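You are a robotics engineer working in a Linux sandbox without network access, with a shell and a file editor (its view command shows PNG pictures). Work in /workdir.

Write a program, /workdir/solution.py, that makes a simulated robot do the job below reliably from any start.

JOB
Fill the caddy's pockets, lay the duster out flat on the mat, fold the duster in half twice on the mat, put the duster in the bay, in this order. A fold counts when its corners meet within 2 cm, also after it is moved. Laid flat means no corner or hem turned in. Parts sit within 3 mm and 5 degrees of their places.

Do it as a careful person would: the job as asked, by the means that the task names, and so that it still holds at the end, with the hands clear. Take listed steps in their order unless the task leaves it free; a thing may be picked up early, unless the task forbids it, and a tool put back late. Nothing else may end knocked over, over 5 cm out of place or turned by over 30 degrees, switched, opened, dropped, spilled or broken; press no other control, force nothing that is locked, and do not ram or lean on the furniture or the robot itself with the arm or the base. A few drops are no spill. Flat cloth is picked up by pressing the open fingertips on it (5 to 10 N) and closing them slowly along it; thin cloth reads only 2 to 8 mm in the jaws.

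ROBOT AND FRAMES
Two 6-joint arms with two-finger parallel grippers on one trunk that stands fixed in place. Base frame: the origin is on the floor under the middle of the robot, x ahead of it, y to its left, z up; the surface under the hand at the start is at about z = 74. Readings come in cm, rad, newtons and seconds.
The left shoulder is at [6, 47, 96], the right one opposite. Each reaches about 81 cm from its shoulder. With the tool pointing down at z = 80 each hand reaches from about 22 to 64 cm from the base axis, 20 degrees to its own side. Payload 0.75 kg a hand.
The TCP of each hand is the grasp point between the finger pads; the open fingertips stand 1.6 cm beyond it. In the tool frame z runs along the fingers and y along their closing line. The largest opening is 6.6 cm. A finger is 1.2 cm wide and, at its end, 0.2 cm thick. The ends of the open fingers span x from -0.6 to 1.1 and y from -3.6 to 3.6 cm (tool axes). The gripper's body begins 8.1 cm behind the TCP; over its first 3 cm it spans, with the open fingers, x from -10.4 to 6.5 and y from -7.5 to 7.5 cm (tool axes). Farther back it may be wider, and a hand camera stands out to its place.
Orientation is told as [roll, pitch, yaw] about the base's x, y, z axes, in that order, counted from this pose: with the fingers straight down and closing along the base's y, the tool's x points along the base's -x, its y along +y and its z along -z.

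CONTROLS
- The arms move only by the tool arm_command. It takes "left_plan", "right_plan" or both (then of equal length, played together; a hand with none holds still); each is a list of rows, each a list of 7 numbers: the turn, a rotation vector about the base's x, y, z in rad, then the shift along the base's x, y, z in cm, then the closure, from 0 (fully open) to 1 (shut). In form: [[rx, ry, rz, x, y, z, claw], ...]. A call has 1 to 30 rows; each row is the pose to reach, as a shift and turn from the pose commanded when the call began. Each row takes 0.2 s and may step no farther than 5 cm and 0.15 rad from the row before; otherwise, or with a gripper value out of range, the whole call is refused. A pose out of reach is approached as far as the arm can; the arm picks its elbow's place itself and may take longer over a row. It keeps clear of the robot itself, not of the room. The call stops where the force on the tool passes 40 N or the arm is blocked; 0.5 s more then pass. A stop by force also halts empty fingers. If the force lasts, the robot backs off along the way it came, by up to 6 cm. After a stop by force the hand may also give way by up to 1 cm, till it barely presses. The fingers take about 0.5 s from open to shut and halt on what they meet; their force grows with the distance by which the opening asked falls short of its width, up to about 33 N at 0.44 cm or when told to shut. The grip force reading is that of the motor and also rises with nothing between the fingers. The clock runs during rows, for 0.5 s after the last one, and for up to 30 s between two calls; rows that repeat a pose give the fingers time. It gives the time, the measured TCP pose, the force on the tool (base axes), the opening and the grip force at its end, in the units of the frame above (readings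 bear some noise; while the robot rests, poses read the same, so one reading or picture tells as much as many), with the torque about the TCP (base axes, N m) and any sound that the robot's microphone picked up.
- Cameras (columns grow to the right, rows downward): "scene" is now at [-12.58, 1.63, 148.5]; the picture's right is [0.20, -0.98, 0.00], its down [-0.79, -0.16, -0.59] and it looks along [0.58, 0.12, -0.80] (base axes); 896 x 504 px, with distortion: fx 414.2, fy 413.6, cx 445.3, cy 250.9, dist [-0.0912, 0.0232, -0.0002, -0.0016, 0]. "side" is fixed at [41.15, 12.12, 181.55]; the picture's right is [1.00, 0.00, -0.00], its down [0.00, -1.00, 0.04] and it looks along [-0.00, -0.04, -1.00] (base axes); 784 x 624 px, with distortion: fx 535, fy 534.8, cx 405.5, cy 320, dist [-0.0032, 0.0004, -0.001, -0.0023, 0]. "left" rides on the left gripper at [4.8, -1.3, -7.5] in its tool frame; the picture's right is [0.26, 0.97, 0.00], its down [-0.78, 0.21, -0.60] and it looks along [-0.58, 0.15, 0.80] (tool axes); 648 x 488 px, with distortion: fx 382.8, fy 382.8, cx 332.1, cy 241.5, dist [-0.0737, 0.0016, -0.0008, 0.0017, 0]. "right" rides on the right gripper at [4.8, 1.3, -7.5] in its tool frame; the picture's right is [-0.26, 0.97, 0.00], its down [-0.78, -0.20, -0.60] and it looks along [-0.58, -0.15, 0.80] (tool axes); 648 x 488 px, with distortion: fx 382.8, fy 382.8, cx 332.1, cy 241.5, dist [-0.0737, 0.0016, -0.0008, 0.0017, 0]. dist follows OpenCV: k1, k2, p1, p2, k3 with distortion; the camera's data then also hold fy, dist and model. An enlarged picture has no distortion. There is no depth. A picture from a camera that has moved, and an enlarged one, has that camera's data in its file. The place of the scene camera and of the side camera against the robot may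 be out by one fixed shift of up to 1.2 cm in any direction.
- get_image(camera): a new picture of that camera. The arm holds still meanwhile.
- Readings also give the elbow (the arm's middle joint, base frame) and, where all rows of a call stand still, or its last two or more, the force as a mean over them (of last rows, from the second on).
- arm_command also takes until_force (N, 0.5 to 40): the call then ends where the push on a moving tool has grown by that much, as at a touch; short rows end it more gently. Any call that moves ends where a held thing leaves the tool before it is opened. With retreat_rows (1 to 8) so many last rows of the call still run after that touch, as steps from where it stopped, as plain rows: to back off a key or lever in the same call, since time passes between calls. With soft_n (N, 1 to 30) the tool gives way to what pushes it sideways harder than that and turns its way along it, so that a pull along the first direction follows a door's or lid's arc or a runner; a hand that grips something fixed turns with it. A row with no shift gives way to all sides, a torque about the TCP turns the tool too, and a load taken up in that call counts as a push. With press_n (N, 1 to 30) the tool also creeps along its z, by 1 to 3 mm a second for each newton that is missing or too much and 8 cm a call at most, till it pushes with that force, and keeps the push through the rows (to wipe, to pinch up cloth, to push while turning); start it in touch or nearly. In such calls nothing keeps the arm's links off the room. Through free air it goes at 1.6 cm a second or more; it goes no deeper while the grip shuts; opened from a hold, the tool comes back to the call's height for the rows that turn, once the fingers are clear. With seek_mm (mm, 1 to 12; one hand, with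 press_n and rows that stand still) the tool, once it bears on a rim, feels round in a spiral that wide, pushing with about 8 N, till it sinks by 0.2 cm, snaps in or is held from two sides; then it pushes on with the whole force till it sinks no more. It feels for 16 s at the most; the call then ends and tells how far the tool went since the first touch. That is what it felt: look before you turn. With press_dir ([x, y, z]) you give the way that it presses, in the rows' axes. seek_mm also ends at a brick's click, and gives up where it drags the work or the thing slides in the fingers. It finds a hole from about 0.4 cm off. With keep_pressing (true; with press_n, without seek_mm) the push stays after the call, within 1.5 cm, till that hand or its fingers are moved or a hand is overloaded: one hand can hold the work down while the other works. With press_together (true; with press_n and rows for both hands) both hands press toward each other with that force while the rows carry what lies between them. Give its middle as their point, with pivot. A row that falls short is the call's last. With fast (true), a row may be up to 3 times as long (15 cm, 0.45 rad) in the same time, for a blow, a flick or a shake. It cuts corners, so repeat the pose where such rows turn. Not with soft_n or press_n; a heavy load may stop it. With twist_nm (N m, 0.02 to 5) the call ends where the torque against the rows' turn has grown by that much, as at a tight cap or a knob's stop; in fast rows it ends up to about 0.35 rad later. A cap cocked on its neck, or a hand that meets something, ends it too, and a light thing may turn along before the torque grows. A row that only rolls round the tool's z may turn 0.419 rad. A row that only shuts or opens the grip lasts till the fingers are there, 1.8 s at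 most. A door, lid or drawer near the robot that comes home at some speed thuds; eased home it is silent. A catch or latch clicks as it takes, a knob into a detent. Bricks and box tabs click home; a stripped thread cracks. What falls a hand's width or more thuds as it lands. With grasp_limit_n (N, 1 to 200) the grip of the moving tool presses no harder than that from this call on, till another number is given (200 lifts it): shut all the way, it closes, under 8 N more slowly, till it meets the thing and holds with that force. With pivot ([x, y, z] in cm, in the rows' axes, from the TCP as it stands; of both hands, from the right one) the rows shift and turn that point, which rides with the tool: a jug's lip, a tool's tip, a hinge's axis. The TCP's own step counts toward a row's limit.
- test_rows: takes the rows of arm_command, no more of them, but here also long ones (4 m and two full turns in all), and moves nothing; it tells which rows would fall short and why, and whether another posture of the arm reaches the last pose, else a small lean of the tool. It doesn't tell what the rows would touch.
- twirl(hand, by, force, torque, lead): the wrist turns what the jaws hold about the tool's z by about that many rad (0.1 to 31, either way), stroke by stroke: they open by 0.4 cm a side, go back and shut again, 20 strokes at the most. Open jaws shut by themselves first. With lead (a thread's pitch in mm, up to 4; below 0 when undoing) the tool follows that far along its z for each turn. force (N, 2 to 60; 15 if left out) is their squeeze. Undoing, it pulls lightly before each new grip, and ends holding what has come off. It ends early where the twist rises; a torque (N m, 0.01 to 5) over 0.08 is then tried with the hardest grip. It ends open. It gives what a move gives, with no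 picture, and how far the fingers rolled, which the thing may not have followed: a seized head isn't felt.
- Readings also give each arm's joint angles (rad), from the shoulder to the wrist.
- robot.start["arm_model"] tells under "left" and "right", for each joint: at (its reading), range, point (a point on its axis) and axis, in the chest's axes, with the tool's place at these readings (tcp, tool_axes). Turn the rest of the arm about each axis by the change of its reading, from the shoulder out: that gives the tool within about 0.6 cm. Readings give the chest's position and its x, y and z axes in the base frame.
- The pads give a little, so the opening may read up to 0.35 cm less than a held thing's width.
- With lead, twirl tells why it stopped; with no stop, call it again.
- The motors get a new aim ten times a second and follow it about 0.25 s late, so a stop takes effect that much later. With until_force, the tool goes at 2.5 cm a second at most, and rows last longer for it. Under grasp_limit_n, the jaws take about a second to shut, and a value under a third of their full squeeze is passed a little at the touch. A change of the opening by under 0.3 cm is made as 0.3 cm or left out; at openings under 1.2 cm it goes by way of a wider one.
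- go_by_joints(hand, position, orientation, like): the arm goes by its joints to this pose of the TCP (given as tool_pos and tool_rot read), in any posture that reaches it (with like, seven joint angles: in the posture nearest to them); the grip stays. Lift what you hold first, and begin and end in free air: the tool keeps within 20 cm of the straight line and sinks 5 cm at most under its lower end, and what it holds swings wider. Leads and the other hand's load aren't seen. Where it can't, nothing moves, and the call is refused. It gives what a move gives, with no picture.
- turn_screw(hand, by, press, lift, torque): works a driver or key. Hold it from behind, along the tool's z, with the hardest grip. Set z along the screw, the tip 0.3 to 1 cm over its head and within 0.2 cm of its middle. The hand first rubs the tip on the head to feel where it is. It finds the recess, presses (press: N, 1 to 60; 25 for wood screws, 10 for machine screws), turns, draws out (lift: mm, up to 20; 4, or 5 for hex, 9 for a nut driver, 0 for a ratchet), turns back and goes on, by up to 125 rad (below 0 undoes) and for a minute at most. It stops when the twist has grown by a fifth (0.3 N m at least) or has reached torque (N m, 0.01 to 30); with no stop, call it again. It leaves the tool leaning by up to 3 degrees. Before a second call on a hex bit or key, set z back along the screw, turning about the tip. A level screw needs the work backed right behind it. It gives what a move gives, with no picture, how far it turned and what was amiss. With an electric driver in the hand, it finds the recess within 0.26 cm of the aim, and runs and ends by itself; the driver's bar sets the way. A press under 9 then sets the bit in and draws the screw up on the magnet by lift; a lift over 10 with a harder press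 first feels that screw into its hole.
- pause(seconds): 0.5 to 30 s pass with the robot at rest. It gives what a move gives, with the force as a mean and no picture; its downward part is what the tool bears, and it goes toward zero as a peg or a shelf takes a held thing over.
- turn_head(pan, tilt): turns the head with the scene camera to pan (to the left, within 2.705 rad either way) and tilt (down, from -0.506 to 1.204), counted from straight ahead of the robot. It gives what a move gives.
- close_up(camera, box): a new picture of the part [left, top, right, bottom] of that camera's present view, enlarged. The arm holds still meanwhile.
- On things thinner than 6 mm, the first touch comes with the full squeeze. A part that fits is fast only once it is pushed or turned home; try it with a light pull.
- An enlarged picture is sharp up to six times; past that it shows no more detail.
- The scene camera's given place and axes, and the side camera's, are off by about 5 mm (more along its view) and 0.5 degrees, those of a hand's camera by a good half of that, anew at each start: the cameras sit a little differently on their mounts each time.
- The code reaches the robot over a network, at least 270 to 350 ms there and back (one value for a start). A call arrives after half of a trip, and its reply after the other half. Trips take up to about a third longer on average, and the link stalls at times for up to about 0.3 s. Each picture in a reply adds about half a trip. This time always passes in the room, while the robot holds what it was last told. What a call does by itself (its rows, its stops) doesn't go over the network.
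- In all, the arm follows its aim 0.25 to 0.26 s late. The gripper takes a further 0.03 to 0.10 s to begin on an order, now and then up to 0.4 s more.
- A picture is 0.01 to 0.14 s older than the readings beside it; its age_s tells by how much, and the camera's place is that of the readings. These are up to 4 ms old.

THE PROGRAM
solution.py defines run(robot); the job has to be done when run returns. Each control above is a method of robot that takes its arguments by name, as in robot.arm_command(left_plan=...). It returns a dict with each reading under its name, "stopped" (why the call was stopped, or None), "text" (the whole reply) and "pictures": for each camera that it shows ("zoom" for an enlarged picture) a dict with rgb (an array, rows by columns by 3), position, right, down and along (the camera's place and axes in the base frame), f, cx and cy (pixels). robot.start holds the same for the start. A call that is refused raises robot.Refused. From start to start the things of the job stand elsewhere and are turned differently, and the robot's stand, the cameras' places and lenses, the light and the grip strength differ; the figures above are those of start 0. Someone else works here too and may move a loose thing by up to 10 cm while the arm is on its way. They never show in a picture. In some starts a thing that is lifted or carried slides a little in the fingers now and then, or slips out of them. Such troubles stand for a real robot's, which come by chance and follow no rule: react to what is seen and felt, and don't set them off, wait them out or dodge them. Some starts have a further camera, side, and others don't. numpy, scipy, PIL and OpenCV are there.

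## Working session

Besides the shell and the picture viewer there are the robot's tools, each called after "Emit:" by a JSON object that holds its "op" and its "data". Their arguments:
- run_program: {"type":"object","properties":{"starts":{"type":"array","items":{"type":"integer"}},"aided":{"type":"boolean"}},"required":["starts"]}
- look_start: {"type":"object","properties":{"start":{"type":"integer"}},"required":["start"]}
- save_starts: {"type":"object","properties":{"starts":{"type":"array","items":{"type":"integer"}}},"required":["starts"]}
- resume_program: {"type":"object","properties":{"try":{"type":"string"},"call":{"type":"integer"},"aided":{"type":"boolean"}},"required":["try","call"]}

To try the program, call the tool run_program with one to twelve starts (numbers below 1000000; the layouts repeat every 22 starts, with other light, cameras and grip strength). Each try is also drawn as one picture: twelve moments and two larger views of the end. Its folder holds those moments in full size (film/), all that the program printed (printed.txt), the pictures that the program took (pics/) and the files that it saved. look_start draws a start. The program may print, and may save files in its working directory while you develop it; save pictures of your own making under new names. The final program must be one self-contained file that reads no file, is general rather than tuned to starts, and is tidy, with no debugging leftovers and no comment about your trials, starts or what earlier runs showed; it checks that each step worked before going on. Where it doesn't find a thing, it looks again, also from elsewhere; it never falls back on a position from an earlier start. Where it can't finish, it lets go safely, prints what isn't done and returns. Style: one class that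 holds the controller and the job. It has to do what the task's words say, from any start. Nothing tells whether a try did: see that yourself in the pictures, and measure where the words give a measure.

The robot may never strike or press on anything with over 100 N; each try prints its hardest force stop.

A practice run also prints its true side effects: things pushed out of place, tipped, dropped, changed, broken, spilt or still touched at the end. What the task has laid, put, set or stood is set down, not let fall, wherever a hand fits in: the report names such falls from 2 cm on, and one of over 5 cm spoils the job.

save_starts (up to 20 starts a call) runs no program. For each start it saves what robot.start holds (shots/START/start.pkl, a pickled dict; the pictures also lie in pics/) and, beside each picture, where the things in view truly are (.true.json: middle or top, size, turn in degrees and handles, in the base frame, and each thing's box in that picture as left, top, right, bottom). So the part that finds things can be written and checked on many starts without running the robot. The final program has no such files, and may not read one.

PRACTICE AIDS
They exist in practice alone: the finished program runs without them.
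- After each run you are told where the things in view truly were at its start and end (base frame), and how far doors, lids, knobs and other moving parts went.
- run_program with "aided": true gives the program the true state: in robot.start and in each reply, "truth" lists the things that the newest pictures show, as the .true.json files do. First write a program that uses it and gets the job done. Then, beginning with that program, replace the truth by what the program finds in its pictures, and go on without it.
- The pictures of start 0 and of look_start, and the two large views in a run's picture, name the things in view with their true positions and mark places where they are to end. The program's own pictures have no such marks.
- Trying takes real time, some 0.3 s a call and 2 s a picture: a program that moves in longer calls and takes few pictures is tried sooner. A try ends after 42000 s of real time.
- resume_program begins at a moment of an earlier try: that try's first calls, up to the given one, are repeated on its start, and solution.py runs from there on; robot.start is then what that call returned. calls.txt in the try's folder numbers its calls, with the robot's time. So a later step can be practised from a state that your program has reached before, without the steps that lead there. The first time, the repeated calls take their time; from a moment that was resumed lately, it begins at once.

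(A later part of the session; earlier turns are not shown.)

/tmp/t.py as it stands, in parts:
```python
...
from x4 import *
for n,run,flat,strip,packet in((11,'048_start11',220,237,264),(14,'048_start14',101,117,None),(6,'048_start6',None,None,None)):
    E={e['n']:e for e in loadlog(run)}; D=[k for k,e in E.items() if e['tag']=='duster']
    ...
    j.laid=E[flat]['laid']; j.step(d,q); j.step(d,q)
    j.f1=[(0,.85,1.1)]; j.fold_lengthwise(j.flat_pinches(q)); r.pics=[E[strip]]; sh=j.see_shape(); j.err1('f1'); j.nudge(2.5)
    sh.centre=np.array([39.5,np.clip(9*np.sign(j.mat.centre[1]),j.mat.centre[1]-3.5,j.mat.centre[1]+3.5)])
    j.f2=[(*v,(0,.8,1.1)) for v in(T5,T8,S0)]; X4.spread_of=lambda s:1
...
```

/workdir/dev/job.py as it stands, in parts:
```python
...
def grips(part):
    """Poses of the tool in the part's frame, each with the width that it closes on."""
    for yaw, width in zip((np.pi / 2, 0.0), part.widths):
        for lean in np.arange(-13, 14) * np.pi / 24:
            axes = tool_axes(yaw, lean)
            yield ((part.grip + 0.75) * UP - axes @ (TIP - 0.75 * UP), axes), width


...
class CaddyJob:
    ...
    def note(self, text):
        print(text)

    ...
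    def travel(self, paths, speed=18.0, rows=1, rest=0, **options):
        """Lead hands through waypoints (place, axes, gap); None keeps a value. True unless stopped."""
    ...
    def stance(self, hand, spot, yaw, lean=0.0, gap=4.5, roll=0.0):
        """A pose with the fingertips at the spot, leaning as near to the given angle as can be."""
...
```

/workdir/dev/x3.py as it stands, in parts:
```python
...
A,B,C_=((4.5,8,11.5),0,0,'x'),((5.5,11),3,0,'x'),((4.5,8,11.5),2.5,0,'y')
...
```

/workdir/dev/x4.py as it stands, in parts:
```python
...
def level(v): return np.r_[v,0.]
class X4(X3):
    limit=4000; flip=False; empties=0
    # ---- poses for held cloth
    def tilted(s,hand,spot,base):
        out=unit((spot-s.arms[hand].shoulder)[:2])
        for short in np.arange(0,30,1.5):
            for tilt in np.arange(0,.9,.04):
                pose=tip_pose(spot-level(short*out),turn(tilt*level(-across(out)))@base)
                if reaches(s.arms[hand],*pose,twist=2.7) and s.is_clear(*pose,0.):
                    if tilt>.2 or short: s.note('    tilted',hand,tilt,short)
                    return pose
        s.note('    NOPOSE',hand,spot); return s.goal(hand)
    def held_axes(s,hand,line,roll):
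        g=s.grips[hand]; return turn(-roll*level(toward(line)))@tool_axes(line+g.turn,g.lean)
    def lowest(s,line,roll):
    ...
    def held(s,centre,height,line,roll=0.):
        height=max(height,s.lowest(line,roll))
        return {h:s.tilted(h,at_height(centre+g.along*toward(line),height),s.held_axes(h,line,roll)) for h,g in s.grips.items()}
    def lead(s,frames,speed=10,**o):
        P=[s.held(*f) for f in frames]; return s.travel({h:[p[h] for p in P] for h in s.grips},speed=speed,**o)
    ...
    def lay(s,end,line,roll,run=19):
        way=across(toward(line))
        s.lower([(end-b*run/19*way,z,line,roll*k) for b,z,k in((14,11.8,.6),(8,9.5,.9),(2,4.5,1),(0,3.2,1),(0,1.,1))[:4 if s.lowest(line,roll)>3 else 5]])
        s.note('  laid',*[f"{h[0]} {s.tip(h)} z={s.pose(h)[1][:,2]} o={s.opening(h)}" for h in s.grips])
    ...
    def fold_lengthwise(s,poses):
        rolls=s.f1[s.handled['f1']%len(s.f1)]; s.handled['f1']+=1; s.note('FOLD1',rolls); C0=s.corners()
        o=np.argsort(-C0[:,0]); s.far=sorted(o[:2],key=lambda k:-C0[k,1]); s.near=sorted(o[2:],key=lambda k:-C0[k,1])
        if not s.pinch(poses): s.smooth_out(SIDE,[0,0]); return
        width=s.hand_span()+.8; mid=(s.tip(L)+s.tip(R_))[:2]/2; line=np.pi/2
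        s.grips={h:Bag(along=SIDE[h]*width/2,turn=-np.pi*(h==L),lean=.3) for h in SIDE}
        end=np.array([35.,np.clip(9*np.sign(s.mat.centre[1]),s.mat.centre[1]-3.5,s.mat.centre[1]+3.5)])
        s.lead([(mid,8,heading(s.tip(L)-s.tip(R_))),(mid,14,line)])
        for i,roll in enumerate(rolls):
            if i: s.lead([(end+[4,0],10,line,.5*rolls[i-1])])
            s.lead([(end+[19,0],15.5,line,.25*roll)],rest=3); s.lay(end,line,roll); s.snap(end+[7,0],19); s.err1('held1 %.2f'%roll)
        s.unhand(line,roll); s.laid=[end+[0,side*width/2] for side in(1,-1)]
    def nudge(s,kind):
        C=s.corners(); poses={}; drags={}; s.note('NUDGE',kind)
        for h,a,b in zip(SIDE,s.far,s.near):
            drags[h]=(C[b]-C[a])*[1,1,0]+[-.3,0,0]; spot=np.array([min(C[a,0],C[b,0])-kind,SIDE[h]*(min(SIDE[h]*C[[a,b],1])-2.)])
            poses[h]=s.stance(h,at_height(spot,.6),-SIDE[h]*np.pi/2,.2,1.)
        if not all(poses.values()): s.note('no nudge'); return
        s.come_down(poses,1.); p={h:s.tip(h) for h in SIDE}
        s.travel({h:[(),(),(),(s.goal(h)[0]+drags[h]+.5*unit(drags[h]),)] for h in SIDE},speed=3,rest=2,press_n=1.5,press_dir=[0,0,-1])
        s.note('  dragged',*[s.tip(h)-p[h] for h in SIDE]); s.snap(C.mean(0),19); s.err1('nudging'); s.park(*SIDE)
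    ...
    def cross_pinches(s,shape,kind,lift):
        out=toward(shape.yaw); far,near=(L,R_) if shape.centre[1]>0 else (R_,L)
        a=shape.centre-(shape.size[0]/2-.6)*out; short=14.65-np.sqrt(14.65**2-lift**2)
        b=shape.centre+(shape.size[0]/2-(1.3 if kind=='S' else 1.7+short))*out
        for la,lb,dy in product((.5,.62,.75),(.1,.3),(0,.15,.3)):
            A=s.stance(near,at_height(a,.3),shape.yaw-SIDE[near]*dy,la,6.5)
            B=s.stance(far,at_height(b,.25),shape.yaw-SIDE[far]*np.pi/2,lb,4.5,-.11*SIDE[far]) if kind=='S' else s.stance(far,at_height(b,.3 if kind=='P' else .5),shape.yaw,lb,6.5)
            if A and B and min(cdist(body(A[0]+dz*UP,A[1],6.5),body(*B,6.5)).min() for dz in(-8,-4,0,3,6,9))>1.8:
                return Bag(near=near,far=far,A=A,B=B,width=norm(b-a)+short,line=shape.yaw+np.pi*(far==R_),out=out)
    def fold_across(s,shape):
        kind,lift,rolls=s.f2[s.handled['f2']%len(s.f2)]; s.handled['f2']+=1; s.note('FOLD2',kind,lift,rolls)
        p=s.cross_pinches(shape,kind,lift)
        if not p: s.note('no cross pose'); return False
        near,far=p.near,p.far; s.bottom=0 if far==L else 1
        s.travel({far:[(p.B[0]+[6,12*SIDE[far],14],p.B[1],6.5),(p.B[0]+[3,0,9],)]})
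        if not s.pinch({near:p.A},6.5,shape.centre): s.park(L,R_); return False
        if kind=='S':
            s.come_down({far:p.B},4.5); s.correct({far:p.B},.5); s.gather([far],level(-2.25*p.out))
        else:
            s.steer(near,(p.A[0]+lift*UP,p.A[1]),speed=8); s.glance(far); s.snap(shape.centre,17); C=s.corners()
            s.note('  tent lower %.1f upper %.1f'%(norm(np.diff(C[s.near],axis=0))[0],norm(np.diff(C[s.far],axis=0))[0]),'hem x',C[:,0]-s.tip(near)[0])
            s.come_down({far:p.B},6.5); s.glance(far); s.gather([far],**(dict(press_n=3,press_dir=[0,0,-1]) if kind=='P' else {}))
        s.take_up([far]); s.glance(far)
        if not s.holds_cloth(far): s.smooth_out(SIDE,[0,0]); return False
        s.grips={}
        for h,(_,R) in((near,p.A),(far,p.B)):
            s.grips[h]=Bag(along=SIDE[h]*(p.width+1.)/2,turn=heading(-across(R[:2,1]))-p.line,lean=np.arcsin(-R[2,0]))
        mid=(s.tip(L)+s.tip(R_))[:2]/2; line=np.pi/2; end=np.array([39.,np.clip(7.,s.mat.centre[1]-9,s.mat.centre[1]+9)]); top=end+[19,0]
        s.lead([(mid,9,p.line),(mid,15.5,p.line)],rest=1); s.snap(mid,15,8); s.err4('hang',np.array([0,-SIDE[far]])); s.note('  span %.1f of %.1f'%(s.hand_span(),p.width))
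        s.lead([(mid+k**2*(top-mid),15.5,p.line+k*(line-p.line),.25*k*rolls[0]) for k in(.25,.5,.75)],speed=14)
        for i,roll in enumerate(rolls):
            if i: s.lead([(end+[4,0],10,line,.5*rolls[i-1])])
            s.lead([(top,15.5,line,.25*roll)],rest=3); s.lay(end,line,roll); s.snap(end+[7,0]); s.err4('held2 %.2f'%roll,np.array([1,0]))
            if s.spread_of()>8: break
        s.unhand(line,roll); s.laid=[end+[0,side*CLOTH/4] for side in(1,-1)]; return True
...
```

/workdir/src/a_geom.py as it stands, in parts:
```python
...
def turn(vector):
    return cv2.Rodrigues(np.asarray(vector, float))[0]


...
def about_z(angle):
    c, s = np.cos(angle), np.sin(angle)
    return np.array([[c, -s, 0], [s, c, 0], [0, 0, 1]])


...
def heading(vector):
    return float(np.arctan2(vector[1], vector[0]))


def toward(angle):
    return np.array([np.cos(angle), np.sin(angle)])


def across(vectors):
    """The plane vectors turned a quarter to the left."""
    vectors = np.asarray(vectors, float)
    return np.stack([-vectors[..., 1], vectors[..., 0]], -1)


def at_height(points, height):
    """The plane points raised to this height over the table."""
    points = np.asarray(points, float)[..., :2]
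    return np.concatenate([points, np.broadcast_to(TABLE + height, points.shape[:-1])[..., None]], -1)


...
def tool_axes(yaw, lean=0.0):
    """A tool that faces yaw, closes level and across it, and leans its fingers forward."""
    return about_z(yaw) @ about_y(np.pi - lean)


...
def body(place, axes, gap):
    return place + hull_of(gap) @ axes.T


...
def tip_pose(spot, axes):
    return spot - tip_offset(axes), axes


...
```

```bash
cd /workdir; python3 - <<'E'
s=open('dev/x4.py').read()
s=s.replace("g=s.grips[hand]; return turn(-roll*level(toward(line)))@tool_axes(line+g.turn,g.lean)",
"g=s.grips[hand]; return turn(-roll*level(toward(line)))@turn(getattr(g,'splay',0)*level(across(toward(line))))@tool_axes(line+g.turn,g.lean)")
s=s.replace("end=np.array([35.,np.clip(9","end=np.array([38. if max(rolls)>1 else 36.,np.clip(9")
s=s.replace("for la,lb,dy in product((.5,.62,.75),(.1,.3),(0,.15,.3)):","for dy,la,lb in product((0,.15,.3),(.62,.75),(.1,) if kind=='S' else(0.,-.12,-.24)):")
s=s.replace("for dz in(-8,-4,0,3,6,9))>1.8:","for dz in np.linspace(lift-8,lift+1,7))>2.:")
s=s.replace("s.travel({far:[(p.B[0]+[6,12*SIDE[far],14],p.B[1],6.5),(p.B[0]+[3,0,9],)]})","s.travel({far:[(p.B[0]+[2,20*SIDE[far],9],p.B[1],6.5)]})")
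s=s.replace("        s.lead([(mid+k**2","""        s.grips[near].lean=.55; s.grips[near].turn=-np.pi*(near==L)
        if kind=='S': s.grips[far].splay=.25*SIDE[far]
        else: s.grips[far].lean=min(s.grips[far].lean,-.15)
        P=s.held(top,15.5,line); s.note('  gap',cdist(body(*P[L],0.),body(*P[R_],0.)).min())
        s.lead([(mid+k**2""")
open('dev/x4.py','w').write(s)
E
sed -i "s/(6,'048_start6',None,None,None)/(8,'048_start8',101,117,None)/; s/j.f1=\[(0,.85,1.1)\]; j.fold_lengthwise(j.flat_pinches(q))/j.f1=[(0,.85,1.1)]; j.fold_lengthwise(j.flat_pinches(q) or P0) if n!=8 else None; j.far,j.near=[0,1],[2,3]/; s/sh.centre=np.array(\[39.5/sh.size[0]=14.4; sh.yaw=0.02; sh.centre=np.array([42/; s/(8,'048_start8',101,117,None)/(8,'048_start8',None,None,None)/" /tmp/t.py;  python3 /tmp/t.py 2>&1 | cut -c1-130 | grep -v -E "EAR|pair|SPREAD|width" | head -230
```

```text
 FOLD1 (0, 0.85, 1.1)
     tilted left 0.24 0.0
   laid l [37.98  3.74 75.  ] z=[-0.   -0.3  -0.96] o=0.4 r [ 38.   -21.74  75.  ] z=[ 0.    0.3  -0.96] o=0.4
   laid l [37.99  3.72 75.95] z=[ 0.72 -0.3  -0.63] o=0.4 r [ 38.   -21.74  75.95] z=[ 0.72  0.3  -0.63] o=0.4
     NOPOSE right [ 42.   -21.75  84.  ]
     NOPOSE right [ 52.   -21.75  85.8 ]
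   laid l [37.99  3.73 78.04] z=[ 0.85 -0.3  -0.43] o=0.4 r [ 38.   -21.74  78.04] z=[ 0.85  0.3  -0.43] o=0.4
 NUDGE 2.5
 no nudge
 FOLD2 T 5 (0, 0.8, 1.1)
   tent lower 27.4 upper 29.2 hem x [12.03 11.67  9.87  9.65]
   span 13.1 of 12.1
   gap 6.468010213034638
   laid l [38.98  4.62 75.  ] z=[-0.   -0.52 -0.85] o=0.4 r [39.   -8.45 75.  ] z=[ 0.    0.26 -0.97] o=0.4
     NOPOSE left [47.    4.65 83.5 ]
   laid l [38.98  4.62 76.02] z=[ 0.61 -0.52 -0.59] o=0.4 r [39.01 -8.44 76.02] z=[ 0.69  0.26 -0.67] o=0.4
     NOPOSE left [43.    4.65 84.  ]
     NOPOSE left [53.    4.65 85.8 ]
   laid l [38.98  4.63 78.63] z=[ 0.76 -0.52 -0.39] o=0.4 r [39.   -8.44 78.63] z=[ 0.86  0.26 -0.44] o=0.4
 FOLD2 T 8 (0, 0.8, 1.1)
   tent lower 27.4 upper 29.2 hem x [12.03 11.67  9.87  9.65]
   span 13.1 of 12.1
   gap 5.729154968351745
   laid l [38.98  4.62 75.  ] z=[-0.   -0.52 -0.85] o=0.4 r [39.   -8.45 75.  ] z=[ 0.    0.15 -0.99] o=0.4
     NOPOSE left [47.    4.65 83.5 ]
   laid l [38.98  4.62 76.02] z=[ 0.61 -0.52 -0.59] o=0.4 r [39.01 -8.44 76.02] z=[ 0.71  0.15 -0.69] o=0.4
     NOPOSE left [43.    4.65 84.  ]
     NOPOSE left [53.    4.65 85.8 ]
   laid l [38.98  4.63 78.63] z=[ 0.76 -0.52 -0.39] o=0.4 r [39.   -8.44 78.63] z=[ 0.88  0.15 -0.45] o=0.4
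 FOLD2 S 0 (0, 0.8, 1.1)
   span 13.5 of 12.5
   gap 4.9122670578234
   laid l [38.98  4.82 75.  ] z=[-0.   -0.52 -0.85] o=0.4 r [39.   -8.65 75.  ] z=[ 0.1   0.25 -0.96] o=0.4
     NOPOSE left [47.    4.85 83.5 ]
   laid l [38.98  4.82 76.02] z=[ 0.61 -0.52 -0.59] o=0.4 r [39.01 -8.64 76.02] z=[ 0.76  0.25 -0.6 ] o=0.4
     NOPOSE left [43.    4.85 84.  ]
     NOPOSE left [53.    4.85 85.8 ]
     NOPOSE right [39.   -8.65 78.63]
   laid l [38.98  4.83 78.63] z=[ 0.76 -0.52 -0.39] o=0.4 r [41.   -8.64 79.32] z=[ 0.9   0.25 -0.35] o=0.4
 STOW side (0, 0.8)
 STOW hang (0.8,)
   laid r [ 44.78 -25.91  75.68] z=[ 0.    0.72 -0.7 ] o=0.4
 STOW arc (0, 0.8)

 FOLD1 (0, 0.85, 1.1)
   laid l [38.01 20.27 75.  ] z=[ 0.   -0.3  -0.96] o=0.4 r [37.99 -5.81 75.  ] z=[-0.    0.3  -0.96] o=0.4
   laid l [38.01 20.27 75.96] z=[ 0.72 -0.3  -0.63] o=0.4 r [37.99 -5.81 75.96] z=[ 0.72  0.3  -0.63] o=0.4
     tilted left 0.08 19.5
   laid l [38.   20.26 78.05] z=[ 0.85 -0.3  -0.43] o=0.4 r [37.99 -5.81 78.04] z=[ 0.85  0.3  -0.43] o=0.4
 NUDGE 2.5
 no nudge
 FOLD2 T 5 (0, 0.8, 1.1)
   tent lower 29.5 upper 29.2 hem x [11.83 11.65 12.85 12.73]
   span 13.1 of 12.1
     tilted right 0.28 0.0
   gap 6.964324275842514
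     tilted right 0.28 0.0
   laid r [38.99  0.44 75.  ] z=[-0.    0.52 -0.85] o=0.4 l [39.   13.56 75.  ] z=[ 0.   -0.2  -0.98] o=0.4
   laid r [39.    0.44 76.02] z=[ 0.61  0.52 -0.59] o=0.4 l [39.01 13.55 76.02] z=[ 0.7  -0.2  -0.68] o=0.4
   laid r [39.    0.45 78.63] z=[ 0.76  0.52 -0.39] o=0.4 l [39.   13.55 78.63] z=[ 0.87 -0.2  -0.44] o=0.4
 FOLD2 T 8 (0, 0.8, 1.1)
   tent lower 29.5 upper 29.2 hem x [11.83 11.65 12.85 12.73]
   span 13.1 of 12.1
     tilted right 0.28 0.0
   gap 6.788057821739412
     tilted right 0.28 0.0
   laid r [38.99  0.44 75.  ] z=[-0.    0.52 -0.85] o=0.4 l [39.   13.56 75.  ] z=[ 0.   -0.15 -0.99] o=0.4
   laid r [39.    0.44 76.02] z=[ 0.61  0.52 -0.59] o=0.4 l [39.01 13.55 76.02] z=[ 0.71 -0.15 -0.69] o=0.4
   laid r [39.    0.45 78.63] z=[ 0.76  0.52 -0.39] o=0.4 l [39.   13.55 78.63] z=[ 0.88 -0.15 -0.45] o=0.4
 FOLD2 S 0 (0, 0.8, 1.1)
   span 13.5 of 12.5
     tilted right 0.28 0.0
   gap 6.4424139577823
     tilted right 0.28 0.0
   laid r [38.99  0.24 75.  ] z=[-0.    0.52 -0.85] o=0.4 l [39.   13.76 75.  ] z=[ 0.1  -0.25 -0.96] o=0.4
     tilted left 0.16 6.0
     NOPOSE left [39.   13.75 76.02]
   laid r [39.    0.24 76.02] z=[ 0.61  0.52 -0.59] o=0.4 l [34.78 18.01 77.89] z=[ 0.82 -0.31 -0.48] o=0.4
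     NOPOSE left [41.   13.75 78.63]
     NOPOSE left [39.   13.75 78.63]
   laid r [39.    0.25 78.63] z=[ 0.76  0.52 -0.39] o=0.4 l [47.01 13.76 84.88] z=[ 0.86 -0.25 -0.45] o=0.4
 STOW hang (0.8,)
     tilted right 0.36 0.0
     tilted right 0.44 0.0
   laid r [ 46.05 -16.27  75.68] z=[-0.    0.72 -0.7 ] o=0.4
 STOW arc (0, 0.8)
 STOW side (0, 0.8)

   down l [33.64 28.78 75.  ] o=0.4 r [ 33.66 -15.24  75.  ] o=0.4
   down l [33.64 28.78 75.  ] o=0.4 r [ 33.66 -15.24  75.  ] o=0.4
 NUDGE 2.5
 no nudge
 FOLD2 T 5 (0, 0.8, 1.1)
   tent lower 29.0 upper 27.7 hem x [-5.77 -3.34 15.09 23.56]
   span 13.1 of 12.1
     tilted right 0.24 0.0
   gap 7.00757831630501
     tilted right 0.24 0.0
   laid r [39.01  0.46 75.  ] z=[ 0.    0.52 -0.85] o=0.4 l [38.99 13.54 75.  ] z=[-0.   -0.26 -0.97] o=0.4
   laid r [39.    0.47 76.02] z=[ 0.61  0.52 -0.59] o=0.4 l [38.99 13.53 76.02] z=[ 0.69 -0.26 -0.67] o=0.4
     NOPOSE right [53.    0.45 85.8 ]
   laid r [39.    0.46 78.63] z=[ 0.76  0.52 -0.39] o=0.4 l [38.99 13.54 78.63] z=[ 0.86 -0.26 -0.44] o=0.4
 FOLD2 T 8 (0, 0.8, 1.1)
   tent lower 29.0 upper 27.7 hem x [-5.77 -3.34 15.09 23.56]
   span 13.1 of 12.1
     tilted right 0.24 0.0
   gap 6.576252944238763
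     tilted right 0.24 0.0
   laid r [39.01  0.46 75.  ] z=[ 0.    0.52 -0.85] o=0.4 l [38.99 13.54 75.  ] z=[-0.   -0.15 -0.99] o=0.4
   laid r [39.    0.47 76.02] z=[ 0.61  0.52 -0.59] o=0.4 l [38.99 13.53 76.02] z=[ 0.71 -0.15 -0.69] o=0.4
     NOPOSE right [53.    0.45 85.8 ]
   laid r [39.    0.46 78.63] z=[ 0.76  0.52 -0.39] o=0.4 l [38.99 13.54 78.63] z=[ 0.88 -0.15 -0.45] o=0.4
 FOLD2 S 0 (0, 0.8, 1.1)
   span 13.5 of 12.5
     tilted right 0.24 0.0
   gap 6.041990646279121
     tilted right 0.24 0.0
   laid r [39.01  0.26 75.  ] z=[ 0.    0.52 -0.85] o=0.4 l [38.99 13.74 75.  ] z=[ 0.1  -0.25 -0.96] o=0.4
   laid r [39.    0.27 76.02] z=[ 0.61  0.52 -0.59] o=0.4 l [38.99 13.73 76.02] z=[ 0.76 -0.25 -0.6 ] o=0.4
     NOPOSE right [53.    0.25 85.8 ]
     NOPOSE left [41.   13.75 78.63]
     NOPOSE left [39.   13.75 78.63]
   laid r [39.    0.26 78.63] z=[ 0.76  0.52 -0.39] o=0.4 l [46.99 13.73 84.9 ] z=[ 0.86 -0.25 -0.45] o=0.4
 STOW side (0, 0.8)
 STOW hang (0.8,)
     tilted right 0.24 0.0
     tilted right 0.32 0.0
   laid r [ 38.12 -10.86  75.68] z=[ 0.    0.72 -0.7 ] o=0.4
 STOW arc (0, 0.8)
```

```bash
cd /workdir; python3 - <<'E'
s=open('dev/x4.py').read()
s=s.replace("""            for tilt in np.arange(0,.9,.04):
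                pose=tip_pose(spot-level(short*out),turn(tilt*level(-across(out)))@base)
""","""            for tilt,slew in sorted(product(np.arange(0,.9,.04),(0,.08,.16,.24,.32)),key=lambda c:c[0]+1.5*c[1]):
                pose=tip_pose(spot-level(short*out),about_z(SIDE[hand]*slew)@turn(tilt*level(-across(out)))@base)
""").replace("if tilt>.2 or short: s.note('    tilted',hand,tilt,short)","if tilt>.2 or short or slew: s.note('    tilted',hand,tilt,slew,short)")
s=s.replace("((14,11.8,.6),(8,9.5,.9),(2,4.5,1),","((14,11.8,.3),(8,9.5,.45),(2,4.5,1),")
s=s.replace("s.grips[near].lean=.55","s.grips[near].lean=.42").replace("line,.5*rolls[i-1])","line,.4*rolls[i-1])")
s=s.replace("s.note('FOLD2',kind,lift,rolls)","s.note('FOLD2',kind,lift,rolls); rolls=(0,.75) if kind=='S' else rolls")
s=s.replace("s.grips={h:Bag(along=SIDE[h]*width/2,turn=-np.pi*(h==L),lean=.3) for h in SIDE}","s.grips={h:Bag(along=SIDE[h]*width/2,turn=-np.pi*(h==L),lean=.2) for h in SIDE}")
s=s.replace("poses[h]=s.stance(h,at_height(spot,.6),-SIDE[h]*np.pi/2,.2,1.)","poses[h]=s.stance(h,at_height(spot,.6),heading(spot-s.arms[h].shoulder[:2]),.1,1.)")
open('dev/x4.py','w').write(s)
E
python3 /tmp/t.py 2>&1 | cut -c1-130 | grep -v -E "EAR|pair|SPREAD|width|laid|tent|span" | head -230
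```

```text
 FOLD1 (0, 0.85, 1.1)
     tilted left 0.28 0 0.0
 NUDGE 2.5
 no nudge
 FOLD2 T 5 (0, 0.8, 1.1)
   gap 4.7928046910144175
 FOLD2 T 8 (0, 0.8, 1.1)
   gap 4.254132410331534
 FOLD2 S 0 (0, 0.8, 1.1)
   gap 3.6668858762529957
 STOW side (0, 0.8)
 STOW hang (0.8,)
 STOW arc (0, 0.8)

 FOLD1 (0, 0.85, 1.1)
     tilted right 0.24 0 0.0
 NUDGE 2.5
 no nudge
 FOLD2 T 5 (0, 0.8, 1.1)
     tilted right 0.36 0 0.0
   gap 5.801488789597635
     tilted right 0.36 0 0.0
 FOLD2 T 8 (0, 0.8, 1.1)
     tilted right 0.36 0 0.0
   gap 5.692903146665702
     tilted right 0.36 0 0.0
 FOLD2 S 0 (0, 0.8, 1.1)
     tilted right 0.32 0 0.0
   gap 4.765005697732779
     tilted right 0.32 0 0.0
     tilted left 0.0 0.08 0.0
 STOW hang (0.8,)
     tilted right 0.36 0 0.0
     tilted right 0.44 0 0.0
 STOW arc (0, 0.8)
 STOW side (0, 0.8)

   down l [33.64 28.78 75.  ] o=0.4 r [ 33.66 -15.24  75.  ] o=0.4
   down l [33.64 28.78 75.  ] o=0.4 r [ 33.66 -15.24  75.  ] o=0.4
 NUDGE 2.5
 no nudge
 FOLD2 T 5 (0, 0.8, 1.1)
     tilted right 0.32 0 0.0
   gap 5.830556004855048
     tilted right 0.32 0 0.0
 FOLD2 T 8 (0, 0.8, 1.1)
     tilted right 0.32 0 0.0
   gap 5.3882808645615565
     tilted right 0.32 0 0.0
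 FOLD2 S 0 (0, 0.8, 1.1)
     tilted right 0.32 0 0.0
   gap 4.763514125573239
     tilted right 0.32 0 0.0
 STOW side (0, 0.8)
 STOW hang (0.8,)
     tilted right 0.24 0 0.0
     tilted right 0.32 0 0.0
 STOW arc (0, 0.8)
```

```bash
cd /workdir; sed -i 's/limit=4000; flip=False/limit=3700; flip=False/' dev/x4.py; cat solution.py; sed -i 's/x3/x4/; s/X3/X4/' solution.py; cat solution.py
```

```text
import sys; sys.path.insert(0,'/workdir/dev')
from x3 import *
run=guarded(X3,main)
import sys; sys.path.insert(0,'/workdir/dev')
from x4 import *
run=guarded(X4,main)
```

Emit:
{"op": "run_program", "data": {"starts": [6,7,8,9,10,11,12,13,14,15,16,19], "aided": true}}

```text
start 6: the program ran to its end; ended at 737 s after 333 calls; force stops 0; side effects: none; picture: runs/050_start6/film.png
truly, at the start (base frame, cm): lens cleaner bottle middle [55.9, -19.0, 78.8], turned -47.0 degrees; pocket line tester middle [63.9, -13.0, 77.4], turned 171.0 degrees; pocket torch middle [38.2, -18.5, 77.8], turned -133.0 degrees; fuse case middle [26.8, -19.7, 75.8], turned -63.0 degrees; spare lock relay middle [34.0, -12.8, 75.9], turned -172.0 degrees; spare push switch middle [54.7, -10.7, 75.8], turned -81.0 degrees; small screw pot middle [44.7, -15.7, 76.0], turned 146.0 degrees; duster middle [51.2, 34.7, 76.0], its own corners [[53.4, 42.4, 74.1], [51.2, 35.6, 74.1], [43.3, 24.2, 74.1], [58.2, 30.8, 74.1]], 24% lying open; mat top [44.6, 9.0, 74.0], turned -90.0 degrees; bay top [50.6, -37.5, 74.4], turned -90.0 degrees
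truly, at the end (base frame, cm): lens cleaner bottle middle [55.9, -19.0, 78.8], turned -47.0 degrees; pocket line tester middle [63.9, -13.0, 77.4], turned 171.0 degrees; pocket torch middle [38.2, -18.5, 77.8], turned -133.0 degrees; fuse case middle [26.8, -19.7, 75.8], turned -63.0 degrees; spare lock relay middle [34.0, -12.8, 75.9], turned -172.0 degrees; spare push switch middle [53.8, -12.6, 75.2], turned -73.0 degrees; small screw pot middle [44.7, -15.7, 76.0], turned 146.0 degrees; duster middle [48.0, 2.5, 75.0], its own corners [[36.2, 1.7, 74.3], [43.8, 0.4, 74.6], [42.6, 10.9, 74.2], [54.7, 13.7, 74.5]], 37% lying open; mat top [44.6, 9.0, 74.0], turned -90.0 degrees; bay top [50.6, -37.5, 74.4], turned -90.0 degrees; service caddy middle [43.8, -37.5, 75.2], turned -90.0 degrees

start 7: the program ran to its end; ended at 696 s after 280 calls; force stops 0; side effects: none; picture: runs/050_start7/film.png
truly, at the start (base frame, cm): lens cleaner bottle middle [59.5, -10.6, 78.8], turned -138.0 degrees; pocket line tester middle [46.4, -14.8, 77.4], turned -9.0 degrees; pocket torch middle [38.8, -22.0, 77.8], turned -135.0 degrees; fuse case middle [52.8, -12.8, 75.8], turned 86.0 degrees; spare lock relay middle [37.9, -13.3, 75.9], turned 66.0 degrees; spare push switch middle [64.7, -23.0, 75.8], turned -119.0 degrees; small screw pot middle [51.3, -21.6, 76.1], turned -89.0 degrees; duster middle [53.2, 27.9, 76.1], its own corners [[57.1, 35.8, 74.1], [55.0, 26.6, 74.1], [46.3, 16.5, 74.1], [56.5, 23.4, 74.1]], 22% lying open; mat top [49.6, 9.0, 74.0], turned -90.0 degrees; bay top [55.6, -37.5, 74.4], turned -90.0 degrees
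truly, at the end (base frame, cm): lens cleaner bottle middle [63.1, -13.1, 75.6], turned -108.0 degrees; pocket line tester middle [46.4, -14.8, 77.4], turned -9.0 degrees; pocket torch middle [38.8, -22.0, 77.8], turned -135.0 degrees; fuse case middle [52.8, -12.8, 75.8], turned 86.0 degrees; spare lock relay middle [38.0, -13.3, 75.9], turned 66.0 degrees; spare push switch middle [64.7, -23.0, 75.8], turned -119.0 degrees; small screw pot middle [51.3, -21.6, 76.1], turned -89.0 degrees; duster middle [43.5, 7.1, 74.3], its own corners [[31.0, 23.0, 74.1], [54.3, 20.3, 74.1], [56.7, -8.4, 74.1], [35.0, -2.8, 74.1]], 86% lying open; mat top [49.6, 9.0, 74.0], turned -90.0 degrees; bay top [55.6, -37.5, 74.4], turned -90.0 degrees; service caddy middle [48.8, -37.5, 75.2], turned -90.0 degrees

start 8: the program ran to its end; ended at 731 s after 322 calls; force stops 0; side effects: none; picture: runs/050_start8/film.png
truly, at the start (base frame, cm): lens cleaner bottle middle [50.0, -10.5, 78.8], turned 179.0 degrees; pocket line tester middle [63.9, -12.5, 77.4], turned -72.0 degrees; pocket torch middle [44.1, -19.7, 77.8], turned -94.0 degrees; fuse case middle [38.9, -22.4, 75.8], turned -79.0 degrees; spare lock relay middle [38.3, -14.9, 75.9], turned -90.0 degrees; spare push switch middle [57.1, -19.7, 75.8], turned -139.0 degrees; small screw pot middle [50.4, -20.1, 76.0], turned -29.0 degrees; duster middle [48.5, 27.8, 76.0], its own corners [[53.3, 33.2, 74.1], [48.1, 28.1, 74.1], [39.0, 18.5, 74.1], [52.0, 21.5, 74.3]], 21% lying open; mat top [44.6, 9.0, 74.0], turned -90.0 degrees; bay top [50.6, -37.5, 74.4], turned -90.0 degrees; service caddy middle [43.8, -37.5, 75.2], turned -90.0 degrees
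truly, at the end (base frame, cm): lens cleaner bottle middle [62.3, -8.0, 75.6], turned 103.0 degrees; pocket line tester middle [64.4, -12.5, 77.4], turned -77.0 degrees; pocket torch middle [44.1, -19.7, 77.8], turned -94.0 degrees; fuse case middle [38.9, -22.4, 75.8], turned -79.0 degrees; spare lock relay middle [38.3, -14.9, 75.9], turned -90.0 degrees; spare push switch middle [57.1, -19.7, 75.8], turned -139.0 degrees; small screw pot middle [50.4, -20.1, 76.0], turned -29.0 degrees; duster middle [40.1, 4.8, 74.3], its own corners [[56.1, 17.1, 74.1], [51.4, -11.9, 74.3], [32.8, -7.8, 74.2], [27.2, 20.1, 74.5]], 85% lying open; mat top [44.6, 9.0, 74.0], turned -90.0 degrees; bay top [50.6, -37.5, 74.4], turned -90.0 degrees; service caddy middle [43.8, -37.5, 75.2], turned -90.0 degrees

start 9: the program ran to its end; ended at 701 s after 318 calls; force stops 1, the hardest at 49 N; side effects: none; picture: runs/050_start9/film.png
truly, at the start (base frame, cm): lens cleaner bottle middle [56.5, -36.7, 78.8], turned 165.0 degrees; pocket line tester middle [27.2, -33.4, 77.4], turned 69.0 degrees; pocket torch middle [35.5, -31.1, 77.8], turned 45.0 degrees; fuse case middle [42.3, -34.2, 75.8], turned 6.0 degrees; spare lock relay middle [41.6, -25.8, 75.9], turned 62.0 degrees; spare push switch middle [48.1, -28.5, 75.8], turned -164.0 degrees; small screw pot middle [50.2, -36.2, 76.0], turned -158.0 degrees; duster middle [39.4, 13.9, 75.5], its own corners [[44.1, 20.2, 74.1], [40.2, 14.9, 74.1], [29.0, 5.1, 74.1], [29.5, 14.5, 74.1]], 28% lying open; mat top [39.6, -6.0, 74.0], turned -90.0 degrees; bay top [45.6, -52.5, 74.4], turned -90.0 degrees; service caddy middle [38.8, -52.5, 75.2], turned -90.0 degrees; leaflet middle [74.3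, -35.7, 87.3], turned -87.0 degrees
truly, at the end (base frame, cm): lens cleaner bottle middle [56.5, -36.7, 78.8], turned 165.0 degrees; pocket line tester middle [27.2, -33.4, 77.4], turned 69.0 degrees; pocket torch middle [35.5, -31.1, 77.8], turned 45.0 degrees; fuse case middle [42.3, -34.2, 75.8], turned 6.0 degrees; spare lock relay middle [41.5, -28.1, 75.9], turned 63.0 degrees; spare push switch middle [48.1, -28.5, 75.8], turned -164.0 degrees; small screw pot middle [50.2, -36.2, 76.0], turned -158.0 degrees; duster middle [46.2, 1.2, 75.9], its own corners [[46.8, 0.7, 74.3], [38.5, -4.6, 74.1], [42.2, -8.4, 74.1], [47.8, -2.1, 74.1]], 25% lying open; mat top [39.6, -6.0, 74.0], turned -90.0 degrees; bay top [45.6, -52.5, 74.4], turned -90.0 degrees; service caddy middle [38.8, -52.5, 75.2], turned -90.0 degrees

start 10: the program ran to its end; ended at 640 s after 242 calls; force stops 1, the hardest at 57 N; side effects: none; picture: runs/050_start10/film.png
truly, at the start (base frame, cm): lens cleaner bottle middle [61.5, -38.7, 78.8], turned 29.0 degrees; pocket line tester middle [45.7, -34.6, 77.4], turned -109.0 degrees; pocket torch middle [37.1, -32.2, 77.8], turned -14.0 degrees; fuse case middle [31.1, -37.2, 75.8], turned 63.0 degrees; spare lock relay middle [45.7, -40.9, 75.9], turned -56.0 degrees; spare push switch middle [55.4, -42.5, 75.8], turned -163.0 degrees; small screw pot middle [39.2, -42.2, 76.0], turned -98.0 degrees; duster middle [38.5, 9.7, 75.9], its own corners [[43.8, 17.6, 74.1], [40.8, 9.6, 74.1], [26.8, 6.2, 74.1], [40.3, 2.4, 75.1]], 24% lying open; mat top [44.6, -11.0, 74.0], turned -90.0 degrees; bay top [50.6, -57.5, 74.4], turned -90.0 degrees; service caddy middle [43.8, -57.5, 75.2], turned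 -90.0 degrees
truly, at the end (base frame, cm): lens cleaner bottle middle [61.5, -38.7, 78.8], turned 29.0 degrees; pocket line tester middle [45.7, -34.6, 77.4], turned -109.0 degrees; pocket torch middle [30.1, -29.7, 75.3], turned 167.0 degrees; fuse case middle [31.1, -37.2, 75.8], turned 63.0 degrees; spare lock relay middle [45.7, -40.9, 75.9], turned -56.0 degrees; spare push switch middle [55.4, -42.5, 75.8], turned -163.0 degrees; small screw pot middle [39.2, -42.2, 76.0], turned -98.0 degrees; duster middle [42.6, -6.8, 74.4], its own corners [[55.7, 7.6, 74.3], [57.6, -19.4, 74.1], [35.2, -22.7, 74.2], [32.9, 3.2, 74.1]], 80% lying open; mat top [44.6, -11.0, 74.0], turned -90.0 degrees; bay top [50.6, -57.5, 74.4], turned -90.0 degrees; service caddy middle [43.8, -57.5, 75.2], turned -90.0 degrees

start 11: the program ran to its end; ended at 554 s after 210 calls; force stops 0; side effects: none; picture: runs/050_start11/film.png
truly, at the start (base frame, cm): lens cleaner bottle middle [52.9, -33.0, 78.8], turned -82.0 degrees; pocket line tester middle [62.5, -37.3, 77.4], turned 138.0 degrees; pocket torch middle [45.5, -42.7, 77.8], turned -114.0 degrees; fuse case middle [38.9, -41.5, 75.8], turned -76.0 degrees; spare lock relay middle [36.7, -32.0, 75.9], turned -160.0 degrees; spare push switch middle [51.2, -42.2, 75.8], turned -40.0 degrees; small screw pot middle [28.0, -35.2, 76.0], turned -100.0 degrees; duster middle [40.7, 12.4, 75.7], its own corners [[41.3, 20.7, 74.1], [41.4, 12.7, 74.1], [39.2, -1.1, 74.1], [45.5, 12.8, 78.3]], 23% lying open; mat top [44.6, -11.0, 74.0], turned -90.0 degrees; bay top [50.6, -57.5, 74.4], turned -90.0 degrees; service caddy middle [43.8, -57.5, 75.2], turned -90.0 degrees
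truly, at the end (base frame, cm): lens cleaner bottle middle [54.4, -33.0, 78.8], turned -86.0 degrees; pocket line tester middle [62.5, -37.3, 77.4], turned 138.0 degrees; pocket torch middle [45.5, -42.7, 77.8], turned -114.0 degrees; fuse case middle [38.9, -41.5, 75.8], turned -76.0 degrees; spare lock relay middle [36.7, -32.0, 75.9], turned -160.0 degrees; spare push switch middle [51.2, -42.2, 75.8], turned -40.0 degrees; small screw pot middle [28.0, -35.2, 76.0], turned -100.0 degrees; duster middle [36.9, -10.8, 74.7], its own corners [[46.9, -20.0, 74.1], [53.0, -2.9, 75.5], [26.8, 0.4, 74.1], [33.2, -21.7, 74.1]], 63% lying open; mat top [44.6, -11.0, 74.0], turned -90.0 degrees; bay top [50.6, -57.5, 74.4], turned -90.0 degrees; service caddy middle [43.8, -57.5, 75.2], turned -90.0 degrees

start 12: the program ran to its end; ended at 612 s after 252 calls; force stops 0; side effects: none; picture: runs/050_start12/film.png
truly, at the start (base frame, cm): lens cleaner bottle middle [30.0, -17.7, 78.8], turned 174.0 degrees; pocket line tester middle [49.3, -16.9, 77.4], turned 47.0 degrees; pocket torch middle [58.8, -18.7, 77.8], turned -39.0 degrees; fuse case middle [30.2, -11.8, 75.8], turned -26.0 degrees; spare lock relay middle [38.2, -14.1, 75.9], turned 53.0 degrees; spare push switch middle [33.9, -23.2, 75.8], turned -62.0 degrees; small screw pot middle [42.3, -21.2, 76.0], turned -55.0 degrees; duster middle [49.3, 30.1, 75.7], its own corners [[49.4, 39.1, 74.1], [49.1, 31.1, 74.1], [46.9, 16.3, 74.1], [53.1, 29.9, 78.3]], 23% lying open; mat top [44.6, 9.0, 74.0], turned -90.0 degrees; bay top [50.6, -37.5, 74.4], turned -90.0 degrees; service caddy middle [43.8, -37.5, 75.2], turned -90.0 degrees
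truly, at the end (base frame, cm): lens cleaner bottle middle [30.0, -17.7, 78.8], turned 174.0 degrees; pocket line tester middle [49.6, -17.7, 77.4], turned 44.0 degrees; pocket torch middle [58.8, -18.7, 77.8], turned -39.0 degrees; fuse case middle [30.0, -12.6, 75.8], turned -19.0 degrees; spare lock relay middle [38.2, -14.1, 75.9], turned 53.0 degrees; spare push switch middle [33.9, -23.2, 75.8], turned -62.0 degrees; small screw pot middle [42.3, -21.2, 76.0], turned -55.0 degrees; duster middle [42.9, 7.2, 74.3], its own corners [[57.4, -7.6, 74.1], [29.4, -6.1, 75.4], [28.8, 22.1, 74.4], [57.7, 20.7, 74.6]], 98% lying open; mat top [44.6, 9.0, 74.0], turned -90.0 degrees; bay top [50.6, -37.5, 74.4], turned -90.0 degrees; service caddy middle [43.8, -37.5, 75.2], turned -90.0 degrees

start 13: the program ran to its end; ended at 674 s after 310 calls; force stops 0; side effects: none; picture: runs/050_start13/film.png
truly, at the start (base frame, cm): lens cleaner bottle middle [37.5, -38.2, 78.8], turned -21.0 degrees; pocket line tester middle [43.2, -41.3, 77.4], turned -94.0 degrees; pocket torch middle [62.9, -43.1, 77.8], turned -32.0 degrees; fuse case middle [31.1, -31.7, 75.8], turned 34.0 degrees; spare lock relay middle [45.8, -33.5, 75.9], turned 110.0 degrees; spare push switch middle [60.8, -34.4, 75.8], turned -40.0 degrees; small screw pot middle [27.8, -39.3, 76.0], turned -7.0 degrees; duster middle [50.4, 15.9, 75.9], its own corners [[53.9, 23.5, 74.1], [53.9, 15.9, 74.1], [42.9, 4.3, 74.1], [55.6, 15.5, 74.6]], 24% lying open; mat top [44.6, -11.0, 74.0], turned -90.0 degrees; bay top [50.6, -57.5, 74.4], turned -90.0 degrees; service caddy middle [43.8, -57.5, 75.2], turned -90.0 degrees
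truly, at the end (base frame, cm): lens cleaner bottle middle [37.5, -38.2, 78.8], turned -21.0 degrees; pocket line tester middle [43.2, -41.3, 77.4], turned -94.0 degrees; pocket torch middle [62.9, -43.1, 77.8], turned -32.0 degrees; fuse case middle [31.1, -31.7, 75.8], turned 34.0 degrees; spare lock relay middle [45.8, -33.5, 75.9], turned 110.0 degrees; spare push switch middle [60.8, -34.4, 75.8], turned -40.0 degrees; small screw pot middle [27.8, -39.3, 76.0], turned -7.0 degrees; duster middle [44.3, -6.5, 74.4], its own corners [[52.2, -8.1, 74.6], [54.2, -12.4, 74.5], [53.5, -12.8, 74.1], [51.3, -8.3, 75.8]], 31% lying open; mat top [44.6, -11.0, 74.0], turned -90.0 degrees

start 14: the program ran to its end; ended at 297 s after 130 calls; force stops 0; side effects: none; picture: runs/050_start14/film.png
truly, at the start (base frame, cm): lens cleaner bottle middle [22.9, -17.9, 78.8], turned 139.0 degrees; pocket line tester middle [35.0, -18.8, 77.4], turned 17.0 degrees; pocket torch middle [52.2, -17.6, 77.8], turned 60.0 degrees; fuse case middle [26.5, -24.2, 75.8], turned 11.0 degrees; spare lock relay middle [56.8, -26.5, 75.9], turned 84.0 degrees; spare push switch middle [44.8, -15.5, 75.8], turned -152.0 degrees; small screw pot middle [35.6, -26.9, 76.1], turned -70.0 degrees; duster middle [43.9, 25.0, 75.7], its own corners [[46.9, 32.7, 74.1], [45.3, 23.6, 74.1], [36.9, 13.8, 74.1], [46.8, 16.6, 75.0]], 20% lying open; mat top [39.6, 4.0, 74.0], turned -90.0 degrees; bay top [45.6, -42.5, 74.4], turned -90.0 degrees; service caddy middle [38.8, -42.5, 75.2], turned -90.0 degrees; leaflet middle [71.9, -21.0, 87.3], turned -97.0 degrees
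truly, at the end (base frame, cm): lens cleaner bottle middle [22.9, -17.9, 78.8], turned 139.0 degrees; pocket line tester middle [35.0, -18.8, 77.4], turned 17.0 degrees; pocket torch middle [52.2, -17.6, 77.8], turned 60.0 degrees; fuse case middle [26.5, -24.2, 75.8], turned 11.0 degrees; spare lock relay middle [56.8, -26.5, 75.9], turned 84.0 degrees; spare push switch middle [44.8, -15.5, 75.8], turned -152.0 degrees; small screw pot middle [35.6, -26.9, 76.1], turned -70.0 degrees; duster middle [43.3, 13.1, 74.7], its own corners [[47.2, 6.8, 74.8], [50.0, 11.2, 77.3], [53.3, 16.3, 74.5], [52.5, 17.0, 74.1]], 26% lying open; mat top [39.6, 4.0, 74.0], turned -90.0 degrees; bay top [45.6, -42.5, 74.4], turned -90.0 degrees; leaflet middle [71.9, -21.0, 87.3], turned -97.0 degrees; sealed screw tub middle [81.6, 26.0, 77.2], turned -93.0 degrees
EXC

start 15: the program ran to its end; ended at 729 s after 296 calls; force stops 1, the hardest at 40 N; side effects: none; picture: runs/050_start15/film.png
truly, at the start (base frame, cm): lens cleaner bottle middle [55.0, -20.8, 78.8], turned -138.0 degrees; pocket line tester middle [56.4, -13.2, 77.4], turned 142.0 degrees; pocket torch middle [46.7, -13.9, 77.8], turned 29.0 degrees; fuse case middle [29.2, -11.9, 75.8], turned 87.0 degrees; spare lock relay middle [38.7, -11.1, 75.9], turned 4.0 degrees; spare push switch middle [26.9, -19.3, 75.8], turned 97.0 degrees; small screw pot middle [39.8, -20.1, 76.1], turned -78.0 degrees; duster middle [48.0, 26.2, 75.6], its own corners [[52.1, 34.2, 74.1], [48.4, 26.8, 74.1], [36.9, 17.6, 74.1], [53.7, 22.4, 74.1]], 25% lying open; mat top [44.6, 9.0, 74.0], turned -90.0 degrees; bay top [50.6, -37.5, 74.4], turned -90.0 degrees; service caddy middle [43.8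, -37.5, 75.2], turned -90.0 degrees; leaflet middle [80.1, -20.6, 87.3], turned -89.0 degrees
truly, at the end (base frame, cm): lens cleaner bottle middle [55.0, -20.8, 78.8], turned -138.0 degrees; pocket line tester middle [58.6, -11.3, 75.3], turned 141.0 degrees; pocket torch middle [46.7, -13.9, 77.8], turned 28.0 degrees; fuse case middle [31.1, -13.4, 75.8], turned 92.0 degrees; spare lock relay middle [39.0, -11.4, 75.9], turned 10.0 degrees; spare push switch middle [26.9, -19.3, 75.8], turned 97.0 degrees; small screw pot middle [39.8, -20.1, 76.1], turned -78.0 degrees; duster middle [41.6, 7.2, 74.2], its own corners [[29.0, 23.3, 74.1], [56.6, 19.8, 75.0], [54.9, -8.6, 74.8], [25.9, -4.8, 74.3]], 98% lying open; mat top [44.6, 9.0, 74.0], turned -90.0 degrees; bay top [50.6, -37.5, 74.4], turned -90.0 degrees; service caddy middle [43.8, -37.5, 75.2], turned -90.0 degrees

start 16: the program ran to its end; ended at 689 s after 291 calls; force stops 0; side effects: none; picture: runs/050_start16/film.png
truly, at the start (base frame, cm): lens cleaner bottle middle [29.9, -28.0, 78.8], turned -121.0 degrees; pocket line tester middle [24.9, -36.0, 77.4], turned 55.0 degrees; pocket torch middle [54.7, -33.1, 77.8], turned -50.0 degrees; fuse case middle [22.1, -28.8, 75.8], turned 62.0 degrees; spare lock relay middle [42.2, -36.0, 75.9], turned -58.0 degrees; spare push switch middle [48.0, -27.8, 75.8], turned 69.0 degrees; small screw pot middle [41.6, -26.9, 76.1], turned -113.0 degrees; duster middle [43.1, 17.9, 75.9], its own corners [[47.3, 25.4, 74.1], [42.8, 18.2, 74.1], [32.7, 9.8, 74.1], [48.9, 13.4, 74.1]], 24% lying open; mat top [39.6, -6.0, 74.0], turned -90.0 degrees; bay top [45.6, -52.5, 74.4], turned -90.0 degrees; service caddy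 middle [38.8, -52.5, 75.2], turned -90.0 degrees
truly, at the end (base frame, cm): lens cleaner bottle middle [29.3, -34.0, 75.6], turned 173.0 degrees; pocket line tester middle [24.9, -36.0, 77.4], turned 55.0 degrees; pocket torch middle [54.7, -33.1, 77.8], turned -50.0 degrees; fuse case middle [22.1, -28.8, 75.8], turned 62.0 degrees; spare lock relay middle [42.2, -36.0, 75.9], turned -58.0 degrees; spare push switch middle [48.0, -27.8, 75.8], turned 69.0 degrees; small screw pot middle [41.6, -26.9, 76.1], turned -113.0 degrees; duster middle [40.0, -3.6, 74.4], its own corners [[55.4, 10.0, 75.0], [49.4, -18.6, 74.1], [27.7, -13.0, 74.1], [26.0, 10.1, 74.5]], 83% lying open; mat top [39.6, -6.0, 74.0], turned -90.0 degrees; bay top [45.6, -52.5, 74.4], turned -90.0 degrees; service caddy middle [38.8, -52.5, 75.2], turned -90.0 degrees

start 19: the program ran to its end; ended at 747 s after 308 calls; force stops 0; side effects: none; picture: runs/050_start19/film.png
truly, at the start (base frame, cm): lens cleaner bottle middle [48.2, -26.8, 78.8], turned -78.0 degrees; pocket line tester middle [58.1, -34.8, 77.4], turned -50.0 degrees; pocket torch middle [25.1, -37.3, 77.8], turned -61.0 degrees; fuse case middle [26.7, -26.5, 75.8], turned -90.0 degrees; spare lock relay middle [32.0, -32.7, 75.9], turned -41.0 degrees; spare push switch middle [25.8, -32.1, 75.8], turned -52.0 degrees; small screw pot middle [40.0, -33.8, 76.0], turned -48.0 degrees; duster middle [42.5, 11.9, 75.8], its own corners [[41.7, 21.5, 74.1], [45.6, 11.9, 74.1], [39.5, -1.9, 74.1], [49.7, 12.2, 74.1]], 27% lying open; mat top [39.6, -6.0, 74.0], turned -90.0 degrees; bay top [45.6, -52.5, 74.4], turned -90.0 degrees; service caddy middle [38.8, -52.5, 75.2], turned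 -90.0 degrees; leaflet middle [73.1, -24.1, 87.3], turned -88.0 degrees
truly, at the end (base frame, cm): lens cleaner bottle middle [48.2, -26.8, 78.8], turned -78.0 degrees; pocket line tester middle [58.1, -34.8, 77.4], turned -50.0 degrees; pocket torch middle [25.1, -37.3, 77.8], turned -61.0 degrees; fuse case middle [26.7, -26.5, 75.8], turned -90.0 degrees; spare lock relay middle [32.0, -32.7, 75.9], turned -41.0 degrees; spare push switch middle [25.8, -32.1, 75.8], turned -52.0 degrees; small screw pot middle [40.0, -33.8, 76.0], turned -48.0 degrees; duster middle [41.0, -3.9, 74.2], its own corners [[55.5, -18.4, 74.5], [27.5, -18.6, 74.1], [29.8, 9.2, 74.1], [54.6, 10.3, 75.4]], 97% lying open; mat top [39.6, -6.0, 74.0], turned -90.0 degrees; bay top [45.6, -52.5, 74.4], turned -90.0 degrees; service caddy middle [38.8, -52.5, 75.2], turned -90.0 degrees
```

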